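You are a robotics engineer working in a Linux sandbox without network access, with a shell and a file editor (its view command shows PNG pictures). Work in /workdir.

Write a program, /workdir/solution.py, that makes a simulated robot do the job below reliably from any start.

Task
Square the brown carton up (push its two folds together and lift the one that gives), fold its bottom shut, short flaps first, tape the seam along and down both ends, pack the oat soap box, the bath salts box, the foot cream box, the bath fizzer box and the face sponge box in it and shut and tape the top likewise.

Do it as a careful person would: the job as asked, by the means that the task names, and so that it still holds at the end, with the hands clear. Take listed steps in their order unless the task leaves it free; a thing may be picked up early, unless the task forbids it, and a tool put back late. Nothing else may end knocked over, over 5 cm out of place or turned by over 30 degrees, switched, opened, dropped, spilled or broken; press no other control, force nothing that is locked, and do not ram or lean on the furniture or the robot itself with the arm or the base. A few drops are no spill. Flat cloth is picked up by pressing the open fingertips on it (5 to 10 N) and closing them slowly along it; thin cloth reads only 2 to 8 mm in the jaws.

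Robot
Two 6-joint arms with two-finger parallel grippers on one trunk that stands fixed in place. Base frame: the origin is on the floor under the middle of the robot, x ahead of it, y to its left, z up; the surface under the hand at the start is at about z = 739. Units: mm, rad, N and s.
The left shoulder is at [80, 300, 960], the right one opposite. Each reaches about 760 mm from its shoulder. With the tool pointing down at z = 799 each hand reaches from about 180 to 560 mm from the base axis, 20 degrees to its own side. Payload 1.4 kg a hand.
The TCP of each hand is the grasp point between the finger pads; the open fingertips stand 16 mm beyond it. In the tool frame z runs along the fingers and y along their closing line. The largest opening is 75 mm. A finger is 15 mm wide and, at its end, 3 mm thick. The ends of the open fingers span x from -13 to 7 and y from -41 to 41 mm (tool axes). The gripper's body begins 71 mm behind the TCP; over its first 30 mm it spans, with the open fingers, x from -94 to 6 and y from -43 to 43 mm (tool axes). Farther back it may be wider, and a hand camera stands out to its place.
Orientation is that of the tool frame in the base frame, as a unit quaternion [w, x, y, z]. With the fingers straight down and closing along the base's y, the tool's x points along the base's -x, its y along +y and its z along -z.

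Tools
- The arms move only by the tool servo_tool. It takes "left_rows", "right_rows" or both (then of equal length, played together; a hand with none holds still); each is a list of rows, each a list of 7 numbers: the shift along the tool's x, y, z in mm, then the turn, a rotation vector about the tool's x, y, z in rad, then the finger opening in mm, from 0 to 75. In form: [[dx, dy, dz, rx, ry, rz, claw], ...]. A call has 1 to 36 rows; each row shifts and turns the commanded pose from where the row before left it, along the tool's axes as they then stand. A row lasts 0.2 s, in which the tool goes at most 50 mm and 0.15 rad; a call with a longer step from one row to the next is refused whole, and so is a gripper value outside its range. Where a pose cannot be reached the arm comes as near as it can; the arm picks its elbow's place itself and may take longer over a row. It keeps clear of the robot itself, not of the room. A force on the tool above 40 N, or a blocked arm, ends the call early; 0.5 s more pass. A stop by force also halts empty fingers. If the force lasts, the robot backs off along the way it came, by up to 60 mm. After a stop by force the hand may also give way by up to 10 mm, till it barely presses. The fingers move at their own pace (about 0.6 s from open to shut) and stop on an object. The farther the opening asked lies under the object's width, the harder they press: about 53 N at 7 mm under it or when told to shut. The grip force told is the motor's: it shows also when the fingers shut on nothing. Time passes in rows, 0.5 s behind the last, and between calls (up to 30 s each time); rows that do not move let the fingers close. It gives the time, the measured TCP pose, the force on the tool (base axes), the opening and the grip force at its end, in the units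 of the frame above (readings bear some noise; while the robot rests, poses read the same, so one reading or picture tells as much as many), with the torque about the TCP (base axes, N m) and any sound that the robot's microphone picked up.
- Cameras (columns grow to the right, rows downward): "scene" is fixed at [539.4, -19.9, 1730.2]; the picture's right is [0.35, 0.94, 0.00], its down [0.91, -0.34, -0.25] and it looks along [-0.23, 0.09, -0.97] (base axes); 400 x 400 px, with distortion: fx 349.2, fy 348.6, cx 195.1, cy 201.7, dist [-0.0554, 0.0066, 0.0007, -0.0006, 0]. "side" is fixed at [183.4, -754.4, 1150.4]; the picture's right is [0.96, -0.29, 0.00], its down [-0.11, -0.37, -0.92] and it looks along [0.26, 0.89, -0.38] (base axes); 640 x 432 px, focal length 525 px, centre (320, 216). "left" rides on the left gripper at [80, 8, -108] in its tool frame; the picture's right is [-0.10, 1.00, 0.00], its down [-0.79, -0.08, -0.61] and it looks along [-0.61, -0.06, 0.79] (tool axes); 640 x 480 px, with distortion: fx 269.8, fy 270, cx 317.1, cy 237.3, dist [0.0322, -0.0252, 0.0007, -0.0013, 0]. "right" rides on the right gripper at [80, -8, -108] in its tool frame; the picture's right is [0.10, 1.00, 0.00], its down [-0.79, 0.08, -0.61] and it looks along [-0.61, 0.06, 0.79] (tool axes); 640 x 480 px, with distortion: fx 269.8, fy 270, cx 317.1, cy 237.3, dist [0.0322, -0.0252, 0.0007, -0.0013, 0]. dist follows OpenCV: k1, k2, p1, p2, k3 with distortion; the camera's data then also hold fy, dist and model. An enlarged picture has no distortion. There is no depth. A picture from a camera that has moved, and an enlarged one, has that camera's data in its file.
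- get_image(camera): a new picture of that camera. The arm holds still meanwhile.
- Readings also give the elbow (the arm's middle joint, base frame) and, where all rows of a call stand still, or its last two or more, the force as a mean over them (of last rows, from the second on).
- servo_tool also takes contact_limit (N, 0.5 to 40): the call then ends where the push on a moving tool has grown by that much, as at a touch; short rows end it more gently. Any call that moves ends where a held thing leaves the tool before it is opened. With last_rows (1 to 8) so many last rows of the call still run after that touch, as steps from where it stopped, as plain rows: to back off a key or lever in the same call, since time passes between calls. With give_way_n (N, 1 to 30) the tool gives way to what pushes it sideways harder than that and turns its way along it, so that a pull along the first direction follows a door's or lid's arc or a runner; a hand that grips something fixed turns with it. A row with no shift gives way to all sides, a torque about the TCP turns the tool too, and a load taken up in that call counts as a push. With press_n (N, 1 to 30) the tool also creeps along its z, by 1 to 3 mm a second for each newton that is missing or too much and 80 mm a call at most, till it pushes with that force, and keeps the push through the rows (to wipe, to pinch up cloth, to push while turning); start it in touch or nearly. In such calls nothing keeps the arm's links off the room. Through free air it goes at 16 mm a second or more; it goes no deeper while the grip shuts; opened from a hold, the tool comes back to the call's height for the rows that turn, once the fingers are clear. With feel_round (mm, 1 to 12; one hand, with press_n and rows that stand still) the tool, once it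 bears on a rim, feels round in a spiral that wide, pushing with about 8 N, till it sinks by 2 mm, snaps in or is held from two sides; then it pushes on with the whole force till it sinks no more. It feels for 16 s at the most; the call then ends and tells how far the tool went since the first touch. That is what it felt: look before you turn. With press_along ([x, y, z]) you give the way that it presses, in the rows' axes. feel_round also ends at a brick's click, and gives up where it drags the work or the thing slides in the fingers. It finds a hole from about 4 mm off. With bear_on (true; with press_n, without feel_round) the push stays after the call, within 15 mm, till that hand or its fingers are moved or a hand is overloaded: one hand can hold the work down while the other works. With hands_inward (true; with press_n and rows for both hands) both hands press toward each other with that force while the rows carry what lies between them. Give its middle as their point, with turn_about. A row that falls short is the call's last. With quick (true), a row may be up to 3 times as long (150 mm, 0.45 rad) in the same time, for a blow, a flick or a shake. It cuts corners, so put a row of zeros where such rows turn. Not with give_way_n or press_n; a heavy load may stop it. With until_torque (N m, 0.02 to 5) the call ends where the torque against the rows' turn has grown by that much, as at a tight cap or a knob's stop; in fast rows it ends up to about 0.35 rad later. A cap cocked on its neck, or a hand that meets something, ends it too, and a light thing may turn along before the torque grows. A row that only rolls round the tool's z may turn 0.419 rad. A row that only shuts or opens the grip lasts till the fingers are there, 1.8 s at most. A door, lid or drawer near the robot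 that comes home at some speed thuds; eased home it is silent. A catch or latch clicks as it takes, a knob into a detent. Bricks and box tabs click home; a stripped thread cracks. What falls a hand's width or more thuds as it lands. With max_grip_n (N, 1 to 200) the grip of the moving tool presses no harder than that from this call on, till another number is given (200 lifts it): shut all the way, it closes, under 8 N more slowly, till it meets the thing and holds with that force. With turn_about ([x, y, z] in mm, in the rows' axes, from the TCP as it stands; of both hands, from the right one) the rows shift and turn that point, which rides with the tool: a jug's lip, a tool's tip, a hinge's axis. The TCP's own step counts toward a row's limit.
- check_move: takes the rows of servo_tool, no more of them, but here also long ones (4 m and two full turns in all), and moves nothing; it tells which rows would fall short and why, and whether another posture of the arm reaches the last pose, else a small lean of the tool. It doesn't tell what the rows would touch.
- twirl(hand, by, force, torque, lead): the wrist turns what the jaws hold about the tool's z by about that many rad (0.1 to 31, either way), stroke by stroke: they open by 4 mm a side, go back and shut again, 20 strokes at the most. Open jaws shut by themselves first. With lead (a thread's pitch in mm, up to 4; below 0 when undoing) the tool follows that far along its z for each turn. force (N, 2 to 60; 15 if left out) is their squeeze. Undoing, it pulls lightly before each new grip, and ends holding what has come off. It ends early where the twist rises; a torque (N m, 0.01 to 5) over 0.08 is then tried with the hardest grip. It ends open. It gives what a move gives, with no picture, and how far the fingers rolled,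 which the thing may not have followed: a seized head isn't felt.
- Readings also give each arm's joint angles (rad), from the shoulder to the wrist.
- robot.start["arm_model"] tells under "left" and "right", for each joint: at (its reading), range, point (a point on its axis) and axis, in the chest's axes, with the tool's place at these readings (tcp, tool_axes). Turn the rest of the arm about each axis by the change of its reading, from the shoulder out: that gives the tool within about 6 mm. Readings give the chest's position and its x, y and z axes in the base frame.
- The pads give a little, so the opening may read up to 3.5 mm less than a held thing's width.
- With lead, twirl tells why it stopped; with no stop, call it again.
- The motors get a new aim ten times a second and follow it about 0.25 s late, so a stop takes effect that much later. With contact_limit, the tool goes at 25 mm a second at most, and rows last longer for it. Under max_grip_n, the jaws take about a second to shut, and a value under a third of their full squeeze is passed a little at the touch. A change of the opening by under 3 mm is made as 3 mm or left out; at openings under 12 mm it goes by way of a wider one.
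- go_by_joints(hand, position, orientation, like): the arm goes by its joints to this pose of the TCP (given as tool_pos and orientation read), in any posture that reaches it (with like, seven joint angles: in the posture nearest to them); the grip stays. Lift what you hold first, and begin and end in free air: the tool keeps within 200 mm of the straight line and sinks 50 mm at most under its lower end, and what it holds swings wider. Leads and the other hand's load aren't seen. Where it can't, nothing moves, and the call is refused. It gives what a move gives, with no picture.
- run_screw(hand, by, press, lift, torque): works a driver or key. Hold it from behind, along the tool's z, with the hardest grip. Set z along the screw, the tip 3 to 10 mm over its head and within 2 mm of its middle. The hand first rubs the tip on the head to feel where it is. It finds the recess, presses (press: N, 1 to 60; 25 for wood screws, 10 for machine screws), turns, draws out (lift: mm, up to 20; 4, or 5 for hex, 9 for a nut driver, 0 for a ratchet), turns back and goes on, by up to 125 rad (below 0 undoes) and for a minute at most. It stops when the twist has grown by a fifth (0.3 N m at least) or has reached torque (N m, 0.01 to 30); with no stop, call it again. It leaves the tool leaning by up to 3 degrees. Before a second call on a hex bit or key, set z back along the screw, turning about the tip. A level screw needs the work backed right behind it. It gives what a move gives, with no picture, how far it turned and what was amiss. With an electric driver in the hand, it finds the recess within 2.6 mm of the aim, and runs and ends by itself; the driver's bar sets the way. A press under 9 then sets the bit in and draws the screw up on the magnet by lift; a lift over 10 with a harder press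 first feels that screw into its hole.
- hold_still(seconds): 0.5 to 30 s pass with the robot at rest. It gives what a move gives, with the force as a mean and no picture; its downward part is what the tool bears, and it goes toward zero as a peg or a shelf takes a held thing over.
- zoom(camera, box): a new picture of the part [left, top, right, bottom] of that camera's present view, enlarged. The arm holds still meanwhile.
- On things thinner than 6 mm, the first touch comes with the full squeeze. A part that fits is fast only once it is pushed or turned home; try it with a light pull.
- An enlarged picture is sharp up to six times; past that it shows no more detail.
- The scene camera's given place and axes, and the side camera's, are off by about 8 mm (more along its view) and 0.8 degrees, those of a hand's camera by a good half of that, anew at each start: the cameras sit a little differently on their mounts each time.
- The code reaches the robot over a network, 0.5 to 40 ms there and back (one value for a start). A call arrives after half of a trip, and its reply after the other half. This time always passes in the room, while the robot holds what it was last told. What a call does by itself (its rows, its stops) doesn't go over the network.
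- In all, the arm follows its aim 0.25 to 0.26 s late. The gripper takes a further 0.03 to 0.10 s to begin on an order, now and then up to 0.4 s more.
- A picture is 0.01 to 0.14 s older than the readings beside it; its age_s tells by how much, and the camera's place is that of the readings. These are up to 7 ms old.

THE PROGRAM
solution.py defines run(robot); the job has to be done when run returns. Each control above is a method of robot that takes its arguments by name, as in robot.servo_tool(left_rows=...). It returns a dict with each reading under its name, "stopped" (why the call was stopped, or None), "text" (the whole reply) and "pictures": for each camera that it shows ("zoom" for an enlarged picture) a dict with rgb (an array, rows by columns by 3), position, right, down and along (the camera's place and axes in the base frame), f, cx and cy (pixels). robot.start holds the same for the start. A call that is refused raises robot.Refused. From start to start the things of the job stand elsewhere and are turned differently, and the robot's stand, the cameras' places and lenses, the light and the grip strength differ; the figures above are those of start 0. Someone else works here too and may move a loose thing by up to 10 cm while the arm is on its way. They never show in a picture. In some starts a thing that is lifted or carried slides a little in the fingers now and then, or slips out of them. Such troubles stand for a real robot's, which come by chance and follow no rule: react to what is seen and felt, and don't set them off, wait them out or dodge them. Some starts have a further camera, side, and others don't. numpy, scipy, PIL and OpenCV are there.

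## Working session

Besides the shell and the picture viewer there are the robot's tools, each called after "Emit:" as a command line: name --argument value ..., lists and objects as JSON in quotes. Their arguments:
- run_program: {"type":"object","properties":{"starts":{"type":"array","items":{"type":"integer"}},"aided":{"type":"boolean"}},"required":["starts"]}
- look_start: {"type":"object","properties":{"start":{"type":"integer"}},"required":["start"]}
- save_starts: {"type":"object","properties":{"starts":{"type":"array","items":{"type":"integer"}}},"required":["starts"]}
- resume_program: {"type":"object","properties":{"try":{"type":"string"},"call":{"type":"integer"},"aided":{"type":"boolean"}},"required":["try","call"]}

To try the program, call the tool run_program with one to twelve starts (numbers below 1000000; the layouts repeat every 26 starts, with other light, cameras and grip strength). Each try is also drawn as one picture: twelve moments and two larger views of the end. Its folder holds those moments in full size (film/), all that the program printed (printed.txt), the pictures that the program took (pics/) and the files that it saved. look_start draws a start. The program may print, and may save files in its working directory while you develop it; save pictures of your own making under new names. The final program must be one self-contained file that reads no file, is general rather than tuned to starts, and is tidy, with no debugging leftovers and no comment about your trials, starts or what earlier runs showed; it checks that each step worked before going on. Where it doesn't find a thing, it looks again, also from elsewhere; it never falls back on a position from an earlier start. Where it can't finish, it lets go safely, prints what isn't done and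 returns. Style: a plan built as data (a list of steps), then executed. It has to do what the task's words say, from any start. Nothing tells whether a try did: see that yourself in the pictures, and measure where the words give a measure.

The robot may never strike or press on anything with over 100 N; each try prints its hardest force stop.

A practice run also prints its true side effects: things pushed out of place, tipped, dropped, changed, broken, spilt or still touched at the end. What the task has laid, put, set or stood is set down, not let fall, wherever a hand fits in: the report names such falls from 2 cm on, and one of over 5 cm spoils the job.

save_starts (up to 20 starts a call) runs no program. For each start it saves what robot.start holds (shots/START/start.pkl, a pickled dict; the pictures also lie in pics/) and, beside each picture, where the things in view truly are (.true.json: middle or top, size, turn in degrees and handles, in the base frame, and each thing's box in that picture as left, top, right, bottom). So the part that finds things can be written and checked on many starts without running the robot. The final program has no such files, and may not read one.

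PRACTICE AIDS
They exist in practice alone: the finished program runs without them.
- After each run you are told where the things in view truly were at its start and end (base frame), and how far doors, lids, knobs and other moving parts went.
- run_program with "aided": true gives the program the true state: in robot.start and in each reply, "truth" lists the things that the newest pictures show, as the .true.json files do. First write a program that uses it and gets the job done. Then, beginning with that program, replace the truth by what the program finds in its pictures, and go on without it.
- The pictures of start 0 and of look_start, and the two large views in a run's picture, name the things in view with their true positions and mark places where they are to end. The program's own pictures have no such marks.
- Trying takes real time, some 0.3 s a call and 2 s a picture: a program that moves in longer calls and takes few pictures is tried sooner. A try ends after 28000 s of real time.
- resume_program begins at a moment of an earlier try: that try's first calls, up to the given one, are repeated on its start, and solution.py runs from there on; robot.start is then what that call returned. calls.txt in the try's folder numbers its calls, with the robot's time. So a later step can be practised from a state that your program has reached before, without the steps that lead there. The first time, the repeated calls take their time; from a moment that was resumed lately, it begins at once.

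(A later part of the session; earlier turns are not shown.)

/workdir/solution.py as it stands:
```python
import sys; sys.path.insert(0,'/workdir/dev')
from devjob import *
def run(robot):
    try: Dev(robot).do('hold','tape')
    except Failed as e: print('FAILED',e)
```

```bash
cd /workdir && ls && wc -l src/*.py dev/*.py && cat go.sh
```

```text
__pycache__
cal
dev
go.sh
last.sh
old
pics
runs
shots
solution.py
src
start0
tools.py
v
   203 src/a_geometry.py
   253 src/b_motion.py
   230 src/c_vision.py
   278 src/d_find.py
   183 src/e_paths.py
   426 src/f_job.py
   118 dev/acts.py
     9 dev/cal1.py
    35 dev/cal2.py
    29 dev/cal3.py
     9 dev/cal4.py
    19 dev/cal5.py
    40 dev/cal6.py
    50 dev/cal7.py
    10 dev/cal8.py
    15 dev/cal9.py
    12 dev/calall.py
    16 dev/cam.py
    66 dev/dbg.py
    36 dev/design.py
    35 dev/devjob.py
    43 dev/dry.py
    32 dev/dry2.py
    55 dev/dry3.py
    14 dev/exp.py
    12 dev/f1.py
    30 dev/f2.py
    25 dev/f3.py
    23 dev/f4.py
    18 dev/f5.py
     9 dev/f6.py
    13 dev/gun.py
    59 dev/kin.py
   165 dev/lib.py
    14 dev/ov.py
     5 dev/pic.py
    31 dev/s1.py
    10 dev/s2.py
    25 dev/s3.py
    37 dev/s4.py
    31 dev/s5.py
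    13 dev/s6.py
    13 dev/tab1.py
  2749 total
cat > /workdir/solution.py <<F
import sys; sys.path.insert(0,'/workdir/dev')
from devjob import *
def run(robot):
    try: Dev(robot).do($1)
    except Failed as e: print('FAILED',e)
F
```

```bash
cd /workdir && cat src/a_geometry.py src/b_motion.py
```

```text
import functools
import itertools
import math
import re
from collections import namedtuple

import cv2
import numpy as np
from scipy import ndimage, optimize
from scipy.spatial.transform import Rotation

# ---------------------------------------------------------------- geometry

EX, EY, UP = np.eye(3)
ZERO = np.zeros(3)
SIDE = {"left": 1, "right": -1}
OTHER = {"left": "right", "right": "left"}


class Failed(Exception):
    """A step did not reach its goal."""


def vec(*parts):
    return np.array(parts, float)


def norm(v):
    return np.sqrt(np.square(v).sum(-1))


def unit(v):
    v = np.asarray(v, float)
    return v / norm(v)[..., None]


def cos(degrees):
    return np.cos(np.radians(degrees))


def sin(degrees):
    return np.sin(np.radians(degrees))


def heading(v):
    return np.degrees(np.arctan2(v[1], v[0]))


def wrap(degrees, period=360):
    return (degrees + period / 2) % period - period / 2


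def turn(axis, degrees):
    return cv2.Rodrigues(unit(axis) * math.radians(degrees))[0]


def turn_vector(R):
    return Rotation.from_matrix(R).as_rotvec()


def axes(z, x):
    """The frame with this z whose x lies nearest to the given one."""
    z = unit(z)
    x = unit(x - z * np.dot(x, z))
    y = z[1] * x[2] - z[2] * x[1], z[2] * x[0] - z[0] * x[2], z[0] * x[1] - z[1] * x[0]
    return np.array([x, y, z]).T


class Pose:
    def __init__(self, p=ZERO, R=np.eye(3)):
        self.p, self.R = np.array(p, float), R

    def __matmul__(self, other):
        if isinstance(other, Pose):
            return Pose(self.p + self.R @ other.p, self.R @ other.R)
        return self.p + np.asarray(other, float) @ self.R.T

    def __add__(self, shift):
        return Pose(self.p + shift, self.R)

    def inverse(self):
        return Pose(-self.R.T @ self.p, self.R.T)

    def toward(self, other, share):
        step = Rotation.from_rotvec(turn_vector(self.R.T @ other.R) * share)
        return Pose(self.p + (other.p - self.p) * share, self.R @ step.as_matrix())

    def back(self, distance):
        return self + -distance * self.R[:, 2]


Block = namedtuple("Block", "pose half")


def block_gap(balls, block):
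    """Least distance from balls (..., n, 4) to a block."""
    d = np.abs((balls[..., :3] - block.pose.p) @ block.pose.R) - block.half
    return (norm(np.maximum(d, 0)) + np.minimum(d.max(-1), 0) - balls[..., 3]).min(-1)


def ball_gap(a, b):
    p, q = a[..., :3], b[..., :3]
    square = (p * p).sum(-1)[..., None] + (q * q).sum(-1)[..., None, :]
    square = square - 2 * p @ np.swapaxes(q, -1, -2)
    return (np.sqrt(np.abs(square)) - a[..., None, 3] - b[..., None, :, 3]).min((-1, -2))


# ---------------------------------------------------------------- arm model

SHOULDER = vec(60, 300, 960)
UPPER_ARM, FOREARM, WRIST_LINK, ELBOW_BEND = 264, 252.2, 74, 0.24
WRIST_TO_TCP = vec(44, 0, 166.3)
TIP = vec(0, 0, 16)
FINGERTIP_BALLS = 6
JOINT_LOW = vec(-2.58, -1.535, 0.035, -1.535, 0.035, -2.059)
JOINT_HIGH = vec(3.02, 2.059, 3.054, 1.535, 3.106, 2.059)
JOINT_STIFFNESS = vec(80, 80, 80, 10, 10, 10) * 1000
ROBOT_BLOCKS = [Block(Pose((60, 0, 862)), vec(120, 415, 31)),
                Block(Pose((0, 0, 1300)), vec(45, 45, 420))]


def forward(hand, q):
    """Tool places, tool axes and link points for joint angles (..., 6)."""
    q = np.asarray(q, float)[..., None]
    s = -SIDE[hand]
    ahead = np.cos(q[..., 0, :]) * EX + s * np.sin(q[..., 0, :]) * EY
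    across = np.cos(q[..., 0, :]) * EY - s * np.sin(q[..., 0, :]) * EX

    def along(angle):
        return ahead * np.cos(angle) + UP * np.sin(angle)

    a1 = np.pi / 2 - q[..., 1, :]
    a2 = a1 - q[..., 2, :] + ELBOW_BEND
    a3 = a2 - q[..., 3, :] - ELBOW_BEND
    shoulder = SHOULDER * (1, -s, 1) + 20 * ahead
    elbow = shoulder + UPPER_ARM * along(a1)
    pitch = elbow + FOREARM * along(a2)
    link, out = along(a3), along(a3 + np.pi / 2)
    wrist = pitch + WRIST_LINK * link
    yaw, roll = q[..., 4, :] - np.pi / 2, q[..., 5, :]
    z = link * np.cos(yaw) - s * across * np.sin(yaw)
    side = across * np.cos(yaw) + s * link * np.sin(yaw)
    x = -out * np.cos(roll) + s * side * np.sin(roll)
    y = side * np.cos(roll) + s * out * np.sin(roll)
    R = np.stack([x, y, z], -1)
    return wrist + R @ WRIST_TO_TCP, R, (shoulder, elbow, pitch, wrist, along(a2 + np.pi / 2), out)


def tool_pose(hand, q):
    return Pose(*forward(hand, q)[:2])


def joints(hand, pose):
    """Joint angles for a tool pose, and a margin to the stretched and the folded arm."""
    s = -SIDE[hand]
    vx, vy, vz = (pose.p - pose.R @ WRIST_TO_TCP - SHOULDER * (1, -s, 1)).tolist()
    swing, radius = math.atan2(vy, vx), math.hypot(vx, vy)
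    ahead, across, up = (turn(UP, -math.degrees(swing)) @ pose.R).tolist()
    a3 = math.atan2(up[2], ahead[2])
    a3 -= 2 * math.pi * (a3 > 2)
    out = [u * math.cos(a3) - a * math.sin(a3) for a, u in zip(ahead, up)]
    far, high = radius - 20 - WRIST_LINK * math.cos(a3), vz - WRIST_LINK * math.sin(a3)
    span = math.hypot(far, high)
    bend = math.acos(min(1, (span ** 2 - UPPER_ARM ** 2 - FOREARM ** 2) / (2 * UPPER_ARM * FOREARM))
                     if span > 20 else -1)
    a1 = math.atan2(high, far) + math.atan2(FOREARM * math.sin(bend),
                                            UPPER_ARM + FOREARM * math.cos(bend))
    q = vec(s * swing, math.pi / 2 - a1, bend + ELBOW_BEND, a1 - bend - a3 - ELBOW_BEND,
            math.atan2(math.hypot(ahead[2], up[2]), s * across[2]), math.atan2(s * out[1], -out[0]))
    return q, min(512 - span, radius - 90) / 150


def joint_torque(hand, q, point, force):
    """Joint torques (N mm) that put out a force at a point given in the tool frame."""
    p, R, _ = forward(hand, q + 1e-5 * np.eye(7, 6, -1))
    places = p + R @ point
    return (places[1:] - places[0]) @ force / 1e-5


@functools.lru_cache(maxsize=64)
def hand_balls(hand, grip):
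    """Balls (x, y, z, radius) that fill the gripper, from its tips on, and its camera."""
    finger = [(0, 14, 2), (0, 6, 3), (-3, -4, 4), (-2, -15, 5), (-14, -15, 5), (-2, -30, 7),
              (-18, -30, 7), (-30, -32, 6), (-3, -46, 9), (-25, -46, 9), (-48, -48, 8),
              (-5, -62, 11), (-30, -62, 11), (-55, -62, 10), (-80, -63, 9)]
    balls = [(x, s * (grip / 2 + r), z, r) for x, z, r in finger for s in (-1, 1)]
    balls += [(-44, 0, z, 31) for z in (-100, -125, -150, -175)] + [(-85, 0, -105, 14)]
    balls += [(x, y, -84, 14) for x in (-82, -57, -32, -6) for y in (-30, 0, 30)]
    balls += [(x, SIDE[hand] * x / 10, 0.12 * x - 122, 7) for x in (0, 15, 30, 45, 60)]
    return np.array(balls + [(86, 8 * SIDE[hand], -116, 16)], float)


def arm_balls(hand, q, carried):
    """Balls of the whole arm at joint angles (n, 6), with those that the tool carries."""
    p, R, (shoulder, elbow, pitch, wrist, over, out) = forward(hand, q)
    links = [(shoulder + (elbow - shoulder) * t, 40) for t in np.linspace(0.3, 1, 5)]
    links += [(elbow + (pitch - elbow) * t + 55 * (1 - t) * over, 36) for t in np.linspace(0, 1, 8)]
    links += [(wrist + 45 * out, 30), (wrist + 68 * out, 31),
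              (pitch + (wrist - pitch) / 3 + 25 * out, 28)]
    centres = np.concatenate([p[:, None] + carried[:, :3] @ np.swapaxes(R, 1, 2),
                              np.stack([c for c, _ in links], 1)], 1)
    radii = np.concatenate([carried[:, 3], [r for _, r in links]])
    return np.dstack([centres, np.broadcast_to(radii, centres.shape[:2])])
from a_geometry import *

# ---------------------------------------------------------------- motion

Aim = namedtuple("Aim", "pose grip force near", defaults=(None, ZERO, ()))
Aim.__doc__ = """A tool pose, the finger opening, the force to put on the work there,
and the blocks that nothing but the fingertips may touch."""
Load = namedtuple("Load", "balls weight centre contact")
NO_LOAD = Load(np.zeros((0, 4)), 0, ZERO, TIP)
DOWN = axes(-UP, -EX)
TURNS = [turn(UP, way) @ turn(EY, -lean) @ turn(UP, roll - way) @ DOWN
         for lean in range(0, 76, 15)
         for way in np.linspace(0, 360, max(1, round(22 * sin(lean))), endpoint=False)
         for roll in range(0, 360, 30)]
PARKED = vec(0.1, -0.7, 2.1, 1.15, 1.57, 0)


def tip_at(point, R):
    return Pose(point - R @ TIP, R)


class Arm:
    """One arm. Its poses are true ones; its joint angles and its command are the motors'."""

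    def __init__(self, hand):
        self.hand = hand
        self.base, self.offsets = Pose(), np.zeros(6)
        self.aim = self.command = None
        self.load = NO_LOAD

    def pose_at(self, q):
        return self.base @ tool_pose(self.hand, q + self.offsets)

    def solve(self, pose):
        """Joint angles for a pose, and how far (rad) they are from any limit."""
        q, margin = joints(self.hand, self.base.inverse() @ pose)
        q -= self.offsets
        return q, min(margin, *(q - JOINT_LOW).tolist(), *(JOINT_HIGH - q).tolist())

    def joints(self):
        return self.solve(self.aim.pose)[0]

    def yielding(self, aim):
        """The joint angles under whose command the soft joints come to rest at the aim."""
        q = self.solve(aim.pose)[0]
        torque = joint_torque(self.hand, q + self.offsets, self.load.contact, aim.force)
        torque += joint_torque(self.hand, q + self.offsets, self.load.centre, UP * self.load.weight)
        return np.clip(q + torque / JOINT_STIFFNESS, JOINT_LOW, JOINT_HIGH)

    def balls(self, q, grip=None):
        grip = self.aim.grip if grip is None else grip
        carried = np.vstack([hand_balls(self.hand, grip), self.load.balls])
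        balls = arm_balls(self.hand, np.atleast_2d(q) + self.offsets, carried)
        balls[..., :3] = self.base @ balls[..., :3]
        return balls


class Rig:
    """The robot, its last readings and the blocks that its arms keep clear of."""

    def __init__(self, robot):
        self.robot = robot
        self.reading = robot.start
        self.arms = {h: Arm(h) for h in SIDE}
        self.blocks = {}
        self.sounds = []
        self.random = np.random.default_rng(0)
        self.take_stock()

    def take_stock(self):
        """Take the measured poses for the commanded ones."""
        for h, arm in self.arms.items():
            arm.command = self.read_pose(h)
            arm.aim = Aim(self.pose(h), 0 if arm.load.weight else min(75, max(0, self.width(h))))

    def read_pose(self, hand):
        w, x, y, z = self.reading[hand + "_orientation"]
        return Pose(self.reading[hand + "_tool_pos"], Rotation.from_quat([x, y, z, w]).as_matrix())

    def angles(self, hand):
        return joints(hand, self.read_pose(hand))[0]

    def pose(self, hand):
        return self.arms[hand].pose_at(self.angles(hand))

    def width(self, hand):
        return self.reading[hand + "_width"]

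    def force(self, hand):
        return vec(*self.reading.get(hand + "_mean force", self.reading[hand + "_force"]))

    def wait(self, seconds):
        self.reading = self.robot.hold_still(seconds=seconds)

    def move(self, paths, speed=25, rest=0):
        """Lead the hands through lists of aims, together, at so many mm a row."""
        paths = {h: [p] if isinstance(p, Aim) else p for h, p in paths.items()}
        tracks = {h: [self.arms[h].aim] for h in paths}
        for i in range(max(map(len, paths.values()))):
            legs, count = {}, 1
            for h, path in paths.items():
                a, b = tracks[h][-1], path[min(i, len(path) - 1)]
                legs[h] = a, b
                contact = self.arms[h].load.contact
                count = max(count, norm(b.pose.p - a.pose.p) / speed, norm(b.force - a.force) / 4,
                            norm(b.pose @ contact - a.pose @ contact) / speed,
                            norm(turn_vector(a.pose.R.T @ b.pose.R)) / min(0.13, speed / 150))
            count = int(np.ceil(count - 1e-6))
            for h, (a, b) in legs.items():
                pivot = Pose(self.arms[h].load.contact)
                tracks[h] += [Aim((a.pose @ pivot).toward(b.pose @ pivot, t) @ pivot.inverse(),
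                                  a.grip if b.grip is None else b.grip,
                                  a.force + (b.force - a.force) * t)
                              for t in np.arange(1, count + 1) / count]
        steps = [{h: track[k] for h, track in tracks.items()}
                 for k in range(1, len(tracks[next(iter(tracks))]))]
        self.play(steps + steps[-1:] * rest)

    def play(self, steps):
        rows = {h: [] for h in steps[0]}
        for step in steps:
            commands = {h: tool_pose(h, self.arms[h].yielding(aim)) for h, aim in step.items()}
            jumps = [self.arms[h].command.inverse() @ c for h, c in commands.items()]
            count = 1 + int(max(max(norm(j.p) / 49, norm(turn_vector(j.R)) / 0.147) for j in jumps))
            for h, aim in step.items():
                arm = self.arms[h]
                first = arm.command
                for t in np.arange(1, count + 1) / count:
                    command = first.toward(commands[h], t)
                    row = arm.command.inverse() @ command
                    rows[h].append([float(v) for v in (*row.p, *turn_vector(row.R), aim.grip)])
                    arm.command, arm.aim = command, aim
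        for k in range(0, len(next(iter(rows.values()))), 36):
            self.reading = self.robot.servo_tool(**{h + "_rows": r[k:k + 36] for h, r in rows.items()})
            self.sounds += re.findall(r"\w+", str(self.reading.get("heard", "")))
            if self.reading["stopped"]:
                self.take_stock()
                raise Failed("a move was stopped: %s" % self.reading["stopped"])

    def shift(self, hand, by, **options):
        aim = self.arms[hand].aim
        self.move({hand: Aim(aim.pose + by, aim.grip)}, **options)

    def grip(self, hand, opening):
        self.move({hand: self.arms[hand].aim._replace(grip=opening)})

    def gaps(self, hand, q, grip=None, ignore=()):
        """Clearance (mm) of the arm at each of the joint angles."""
        balls = self.arms[hand].balls(q, grip)
        blocks = ROBOT_BLOCKS + [b for name, b in self.blocks.items() if name not in ignore]
        gaps = [block_gap(balls, block) for block in blocks]
        if "other arm" not in ignore:
            other = self.arms[OTHER[hand]]
            gaps.append(ball_gap(balls, other.balls(other.joints())) - 10)
        return np.min(gaps, 0)

    def ease(self, paths, ignore=(), beat=-np.inf):
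        """How easily the paths can be followed; below zero they cannot."""
        score, angles = 1, {}
        for h, path in paths.items():
            angles[h] = []
            for aim in path:
                q, margin = self.arms[h].solve(aim.pose)
                score = min(score, margin - 0.05)
                if score <= beat:
                    return score
                angles[h].append(q)
        for h, path in paths.items():
            for aim, q in zip(path, angles[h]):
                if aim.near and score > beat:
                    balls = self.arms[h].balls(q, aim.grip)[:, FINGERTIP_BALLS:]
                    score = min(score, *(block_gap(balls, block)[0] / 25 for block in aim.near))
        if score <= beat:
            return score
        grips = {h: max(a.grip or 0 for a in path) for h, path in paths.items()}
        if len(paths) == 2:
            ignore = (*ignore, "other arm")
            left, right = (self.arms[h].balls(angles[h], grips[h]) for h in SIDE)
            score = min(score, (ball_gap(left, right).min() - 10) / 60)
        for h in paths:
            score = min(score, self.gaps(h, angles[h], grips[h], ignore).min() / 60)
        return score

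    def best(self, make, options, ignore=(), enough=np.inf, least=-np.inf):
        """The easiest of the paths that make(*option) gives: (ease, option, paths)."""
        best = (least, None, None)
        for option in options:
            paths = make(*option)
            score = self.ease(paths, ignore, best[0]) if paths else least
            if score > best[0]:
                best = (score, option, paths)
            if score >= enough:
                break
        return best

    def choose(self, purpose, make, options, ignore=()):
        paths = self.best(make, options, ignore, least=-0.1)[2]
        if not paths:
            raise Failed("the arms have no room for " + purpose)
        return paths

    def route(self, hand, goal, grip, ignore):
        """Joint angles that lead from the arm's aim to the goal through free air."""
        first = self.arms[hand].joints()
        ends = np.array([first, goal])
        weight = vec(450, 450, 400, 250, 200, 130) + 150 * bool(self.arms[hand].load.weight > 3)
        end_gaps = self.gaps(hand, ends, grip, ignore)

        def free(a, b, room):
            q = np.linspace(a, b, int(norm((b - a) * weight) / 20) + 2)
            away = norm((q[:, None] - ends) * weight)
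            needed = np.minimum(room, (end_gaps - 3 + 0.1 * away).min(1))
            return all((self.gaps(hand, q[k::3], grip, ignore) >= needed[k::3]).all()
                       for k in (1, 0, 2)[:len(q)])

        def length(way):
            return norm(np.diff(way, axis=0) * weight).sum()

        low, high = JOINT_LOW + vec(.2, .8, .5, .1, .25, .1), JOINT_HIGH - vec(.2, .2, .1, .1, .25, .1)
        for room, spread in ((35, 0.5), (25, 0.8), (15, 1.2), (8, 1.2)):
            ways = [ends]
            for _ in range(300):
                size = spread * self.random.uniform(0.2, 1)
                common = self.random.normal(0, size, 6)
                shares = [(0.5,), (0.1, 0.9), (0, 1), (0.1,), (0.9,)][self.random.integers(5)]
                vias = [first + (goal - first) * t + common + self.random.normal(0, size / 3, 6)
                        for t in shares]
                ways.append(np.array([first, *np.clip(vias, low, high), goal]))
            for way in sorted(ways, key=length):
                if all(free(a, b, room) for a, b in zip(way, way[1:])):
                    return way
        raise Failed("no free way for the %s arm" % hand)

    def travel(self, hand, aim, ignore=(), speed=40):
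        """Go to an aim round everything known."""
        grip = self.arms[hand].aim.grip if aim.grip is None else aim.grip
        way = self.route(hand, self.arms[hand].solve(aim.pose)[0], grip, ignore)
        path = []
        for a, b in zip(way, way[1:]):
            line = np.linspace(a, b, 9)
            p, R, _ = forward(hand, line)
            rows = max(norm(np.diff(p + R @ self.arms[hand].load.contact, axis=0)).max() / speed,
                       norm(np.diff(p, axis=0)).max() / speed,
                       norm(turn_vector(np.swapaxes(R[:-1], 1, 2) @ R[1:])).max() / 0.125,
                       np.abs(b - a).max() / 8 / 0.2) * 8.4
            path += [Aim(self.arms[hand].pose_at(q), grip) for q in np.linspace(a, b, int(rows) + 2)[1:]]
            path.append(path[-1])
        self.move({hand: path}, speed)

    def park(self, *hands):
        for h in hands or SIDE:
            if norm(self.arms[h].joints() - PARKED) > 0.02:
                self.travel(h, Aim(self.arms[h].pose_at(PARKED)))
```

```bash
cd /workdir && cat src/c_vision.py
```

```text
from b_motion import *

# ---------------------------------------------------------------- pictures


class View:
    """A picture, the camera's pose, and the balls of the arms that may hide things in it."""

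    def __init__(self, camera, picture, balls):
        self.camera = camera
        self.rgb = np.asarray(picture["rgb"], np.uint8)
        self.given = self.pose = Pose(picture["position"], axes(picture["along"], picture["right"]))
        self.focal = vec(picture["f"], picture.get("fy", picture["f"]))
        self.centre = vec(picture["cx"], picture["cy"])
        self.distortion = vec(*picture.get("dist", np.zeros(5)))
        self.size = vec(*self.rgb.shape[1::-1])
        self.balls, self.free = balls, None

    def masked(self):
        """Work out how far the sight is free in each cell of 8 by 8 pixels."""
        grid = np.mgrid[4:self.size[0]:8, 4:self.size[1]:8].T
        centres, radii = self.pose.inverse() @ self.balls[:, :3], self.balls[:, 3] + 7
        along = self.rays(grid.reshape(-1, 2)) @ centres.T
        hit = (norm(centres) ** 2 - along ** 2 < radii ** 2) & (along > radii)
        self.free = np.where(hit, along, 1e5).min(1).reshape(grid.shape[:2])
        return self

    def rays(self, pixels):
        """Unit rays in the camera's axes."""
        flat = ((pixels - self.centre) / self.focal)[:, None]
        flat = cv2.undistortPoints(flat, np.eye(3), self.distortion)[:, 0]
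        return unit(np.column_stack([flat, np.ones(len(flat))]))

    def pixels(self, points):
        x, y, z = np.moveaxis(self.pose.inverse() @ points, -1, 0)
        x, y = x / np.maximum(z, 1), y / np.maximum(z, 1)
        k1, k2, p1, p2, k3 = self.distortion
        r2 = np.minimum(x * x + y * y, 3)
        gain = 1 + r2 * (k1 + r2 * (k2 + r2 * k3)) + np.clip(2 * p1 * y + 2 * p2 * x, -0.1, 0.1)
        return np.stack([x * gain + p2 * r2, y * gain + p1 * r2], -1) * self.focal + self.centre

    def sees(self, points):
        pixels = self.pixels(points)
        cell = (np.clip(pixels, 0, self.size - 5) // 8).astype(int)
        inside = ((pixels > 2) & (pixels < self.size - 3)).all(-1)
        return inside & (norm(points - self.pose.p) < self.free[cell[..., 1], cell[..., 0]])

    def colours(self, points):
        return sample(self.rgb, self.pixels(points))


def sample(image, pixels):
    """The image's values at an array of (column, row)."""
    shape = pixels.shape[:-1]
    flat = np.resize(np.clip(pixels, -9, 9999), (int(np.prod(shape)) // 1000 + 1, 1000, 2))
    values = cv2.remap(image, flat.astype(np.float32), None, cv2.INTER_LINEAR,
                       borderMode=cv2.BORDER_REPLICATE)
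    return values.reshape(-1, *image.shape[2:])[:int(np.prod(shape))].reshape(shape + image.shape[2:])


def ground(low, high, z, step):
    """A level grid of points."""
    x, y = np.mgrid[low[0]:high[0]:step, low[1]:high[1]:step]
    return np.dstack([x, y, np.full(x.shape, z)])


# ---------------------------------------------------------------- calibration

def features(view, height):
    """Rays and descriptors of the marks in a picture, and in its likeness from straight above."""
    sift = cv2.SIFT_create(2000, contrastThreshold=0.008, edgeThreshold=8)
    grid = ground((150, -650), (850, 650), height, 1.25)
    seen = cv2.erode(view.sees(grid).astype(np.uint8), np.ones((9, 9)))
    clear = np.kron(view.free > 2000, np.ones((8, 8))).astype(np.uint8)
    pixels, descriptors = [np.zeros((0, 2))], [np.zeros((0, 128), np.float32)]
    for image, mask in ((view.rgb, clear), (view.colours(grid), seen)):
        keys, found = sift.detectAndCompute(cv2.cvtColor(image, cv2.COLOR_RGB2GRAY), mask)
        if keys:
            at = np.array([key.pt for key in keys]) - 0.25
            pixels.append(at if mask is clear else view.pixels(sample(grid, at)))
            descriptors.append(np.sqrt(found / found.sum(1, keepdims=True)))
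    return view.rays(np.vstack(pixels)), np.vstack(descriptors)


def matches(views, height):
    """Marks seen in two views: both views' numbers and both rays."""
    found = [features(view, height) for view in views]
    pairs = []
    for i, j in itertools.combinations(range(len(views)), 2):
        (rays_i, marks_i), (rays_j, marks_j) = found[i], found[j]
        base = views[j].pose.p - views[i].pose.p
        if norm(base) < 40:
            continue
        alike = marks_i @ marks_j.T
        a = np.flatnonzero(alike.argmax(0)[alike.argmax(1)] == np.arange(len(alike)))
        b = alike[a].argmax(1)
        second = np.where(rays_j[b] @ rays_j.T < cos(1), alike[a], 0).max(1)
        skew = np.cross(rays_i[a] @ views[i].pose.R.T, rays_j[b] @ views[j].pose.R.T) @ unit(base)
        good = (1 - alike[a, b] < 0.6 * (1 - second)) & (np.abs(skew) < 0.2)
        a, b = rays_i[a[good]], rays_j[b[good]]
        pairs.append((np.full(len(a), i), np.full(len(a), j), a, b))
    return [np.concatenate(part) for part in zip(*pairs)]


def adjust(errors, spread, scales, x=None):
    """Robust least squares for numbers that are expected to lie within their spread of zero."""
    x = np.zeros(len(spread)) if x is None else x
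    steps = np.diag(spread)[spread > 0]
    for scale in scales:
        e = errors(x)
        slopes = np.array([errors(x + 0.001 * step) - e for step in steps]) / 0.001
        weighted = slopes / (1 + (e / scale) ** 2) ** 2 / scale ** 2
        x = x - np.linalg.solve(weighted @ slopes.T + np.eye(len(steps)),
                                weighted @ e + x[spread > 0] / spread[spread > 0]) @ steps
    return x


def nudge(numbers):
    return Pose(numbers[:3], cv2.Rodrigues(numbers[3:])[0])


class Eyes:
    """The cameras. For each it keeps the given mount and how the true one differs from that."""

    HOME = vec(0, 0.3, 1.58, 1.26, 1.57, 0)

    def __init__(self, rig):
        self.rig = rig
        first = {c: self.view(c, rig.robot.start["pictures"][c]) for c in ("scene", *SIDE)}
        self.scene = first["scene"]
        self.mounts = {h: rig.read_pose(h).inverse() @ first[h].given for h in SIDE}
        self.slips = {c: Pose() for c in first}

    def view(self, camera, picture):
        rig = self.rig
        balls = [arm.balls(rig.angles(h), round(rig.width(h)))[0] for h, arm in rig.arms.items()]
        return View(camera, picture, np.vstack(balls))

    def angles(self, view):
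        return joints(view.camera, view.given @ self.mounts[view.camera].inverse())[0]

    def look(self, camera, at=None, span=400):
        """A new view; with a point to look at, an enlarged one about so many mm wide."""
        if at is None:
            picture = self.rig.robot.get_image(camera=camera)["pictures"][camera]
        else:
            half = int(min(span / 2 * self.scene.focal[0] / norm(at - self.scene.pose.p),
                           *self.scene.size / 2))
            u, v = np.clip(self.scene.pixels(at), half, self.scene.size - half).astype(int).tolist()
            box = [u - half, v - half, u + half, v + half]
            picture = self.rig.robot.zoom(camera=camera, box=box)["pictures"]["zoom"]
        view = self.view(camera, picture)
        if camera in SIDE:
            view.pose = self.rig.arms[camera].pose_at(self.angles(view)) @ self.mounts[camera]
        view.pose = view.pose @ self.slips[camera]
        return view.masked()

    def peer(self, hand, target, distance, slants=(0, 35), near=()):
        """Point a hand's camera at a target, at a slant from the vertical within a range."""
        mount = self.mounts[hand]

        def over(R):
            sight = R @ mount.R @ unit((0, -0.35, 1))
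            if cos(slants[1]) <= -sight[2] <= cos(slants[0]):
                return {hand: [Aim(Pose(target - sight * distance - R @ mount.p, R), 75, ZERO, near)]}

        paths = self.rig.best(over, zip(TURNS), least=0.05)[2]
        if paths:
            self.rig.travel(hand, paths[hand][0])
        else:
            self.rig.park(hand)

    def watch(self, target, span=440):
        """Views of a place from the scene camera and, from beside its sight, the empty hands."""
        way = self.scene.pose.p - target
        sight = Block(Pose(target + way / 2, axes(way, EX)), vec(span / 3, span / 3, norm(way) / 2))
        hands = [h for h, arm in self.rig.arms.items() if not arm.load.weight]
        for h in sorted(hands, key=lambda h: norm(self.rig.pose(h).p - target)):
            self.peer(h, target, span, (30, 65), [sight])
        return [self.look("scene", target, span), *map(self.look, hands)]

    def calibrate(self, views, height):
        """Correct arms, cameras and views so that the views agree.

        Gives the table's height and the places of the marks that were seen twice.
        """
        i, j, rays_i, rays_j = matches(views, height)
        angles = [self.angles(v) if v.camera in SIDE else None for v in views]
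        spread = np.concatenate([[12], [4, 4, 8] + [0.008] * 3, [2.5, 2.5, 5, 0.004, 0.004, 0.004] * 2,
                                 [0.008, 0.012, 0.025, 0.06, 0.03, 0.06] * 2, ([3] * 3 + [0.01] * 3) * 2,
                                 [0.002] * 6 * len(views)])

        def unpack(x):
            parts = x[1:].reshape(-1, 6)
            self.slips = dict(zip(("scene", *SIDE), map(nudge, parts[:3])))
            for (h, arm), offsets, base in zip(self.rig.arms.items(), parts[3:5], parts[5:7]):
                home, bent = forward(h, [self.HOME, self.HOME + offsets])[0]
                arm.offsets, arm.base = offsets, Pose(home) @ nudge(base) @ Pose(-bent)
            for view, q, play in zip(views, angles, parts[7:]):
                c = view.camera
                pose = view.given if q is None else self.rig.arms[c].pose_at(q + play) @ self.mounts[c]
                view.pose = pose @ self.slips[c]
            return np.array([v.pose.p for v in views]), np.array([v.pose.R for v in views])

        def meet(x):
            """How far (pixels) each pair of rays is from meeting, and from doing so on the table."""
            p, R = unpack(x)
            a, b = np.einsum("nij,nj->ni", R[i], rays_i), np.einsum("nij,nj->ni", R[j], rays_j)
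            normal, by_a, by_b = np.cross(a, b), np.cross(p[j] - p[i], a), np.cross(p[j] - p[i], b)
            far_a, far_b = ((by * normal).sum(1) / norm(normal) ** 2 for by in (by_b, by_a))
            points = (p[i] + far_a[:, None] * a + p[j] + far_b[:, None] * b) / 2
            return (400 * (by_a * b).sum(1) / np.hypot(norm(by_a), norm(by_b)),
                    400 * (points[:, 2] - height - x[0]) * norm(normal) / np.hypot(far_a, far_b), points)

        x = adjust(lambda x: meet(x)[0], spread * (np.arange(len(spread)) < 43), (60, 30, 15, 8, 4, 3))
        x = adjust(lambda x: meet(x)[0], spread, (4, 2, 1.5), x)
        apart, _, points = meet(x)
        good = np.abs(apart) < 1.5
        level = good & (np.abs(points[:, 2] - height) < 35)
        if level.sum() < 100:
            raise Failed("the cameras find too few marks in common")
        x[0] = np.percentile(points[level, 2], 25) - height
        used = np.concatenate([good, level])
        x = adjust(lambda x: np.concatenate(meet(x)[:2])[used], spread, (1.5, 1, 1, 1), x)
        points = meet(x)[2]
        self.x = x  # DEV
        for h, arm in self.rig.arms.items():
            arm.aim = arm.aim._replace(pose=arm.pose_at(joints(h, arm.command)[0]))
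        self.scene.pose = self.scene.given @ self.slips["scene"]
        return height + x[0], points[good]
```

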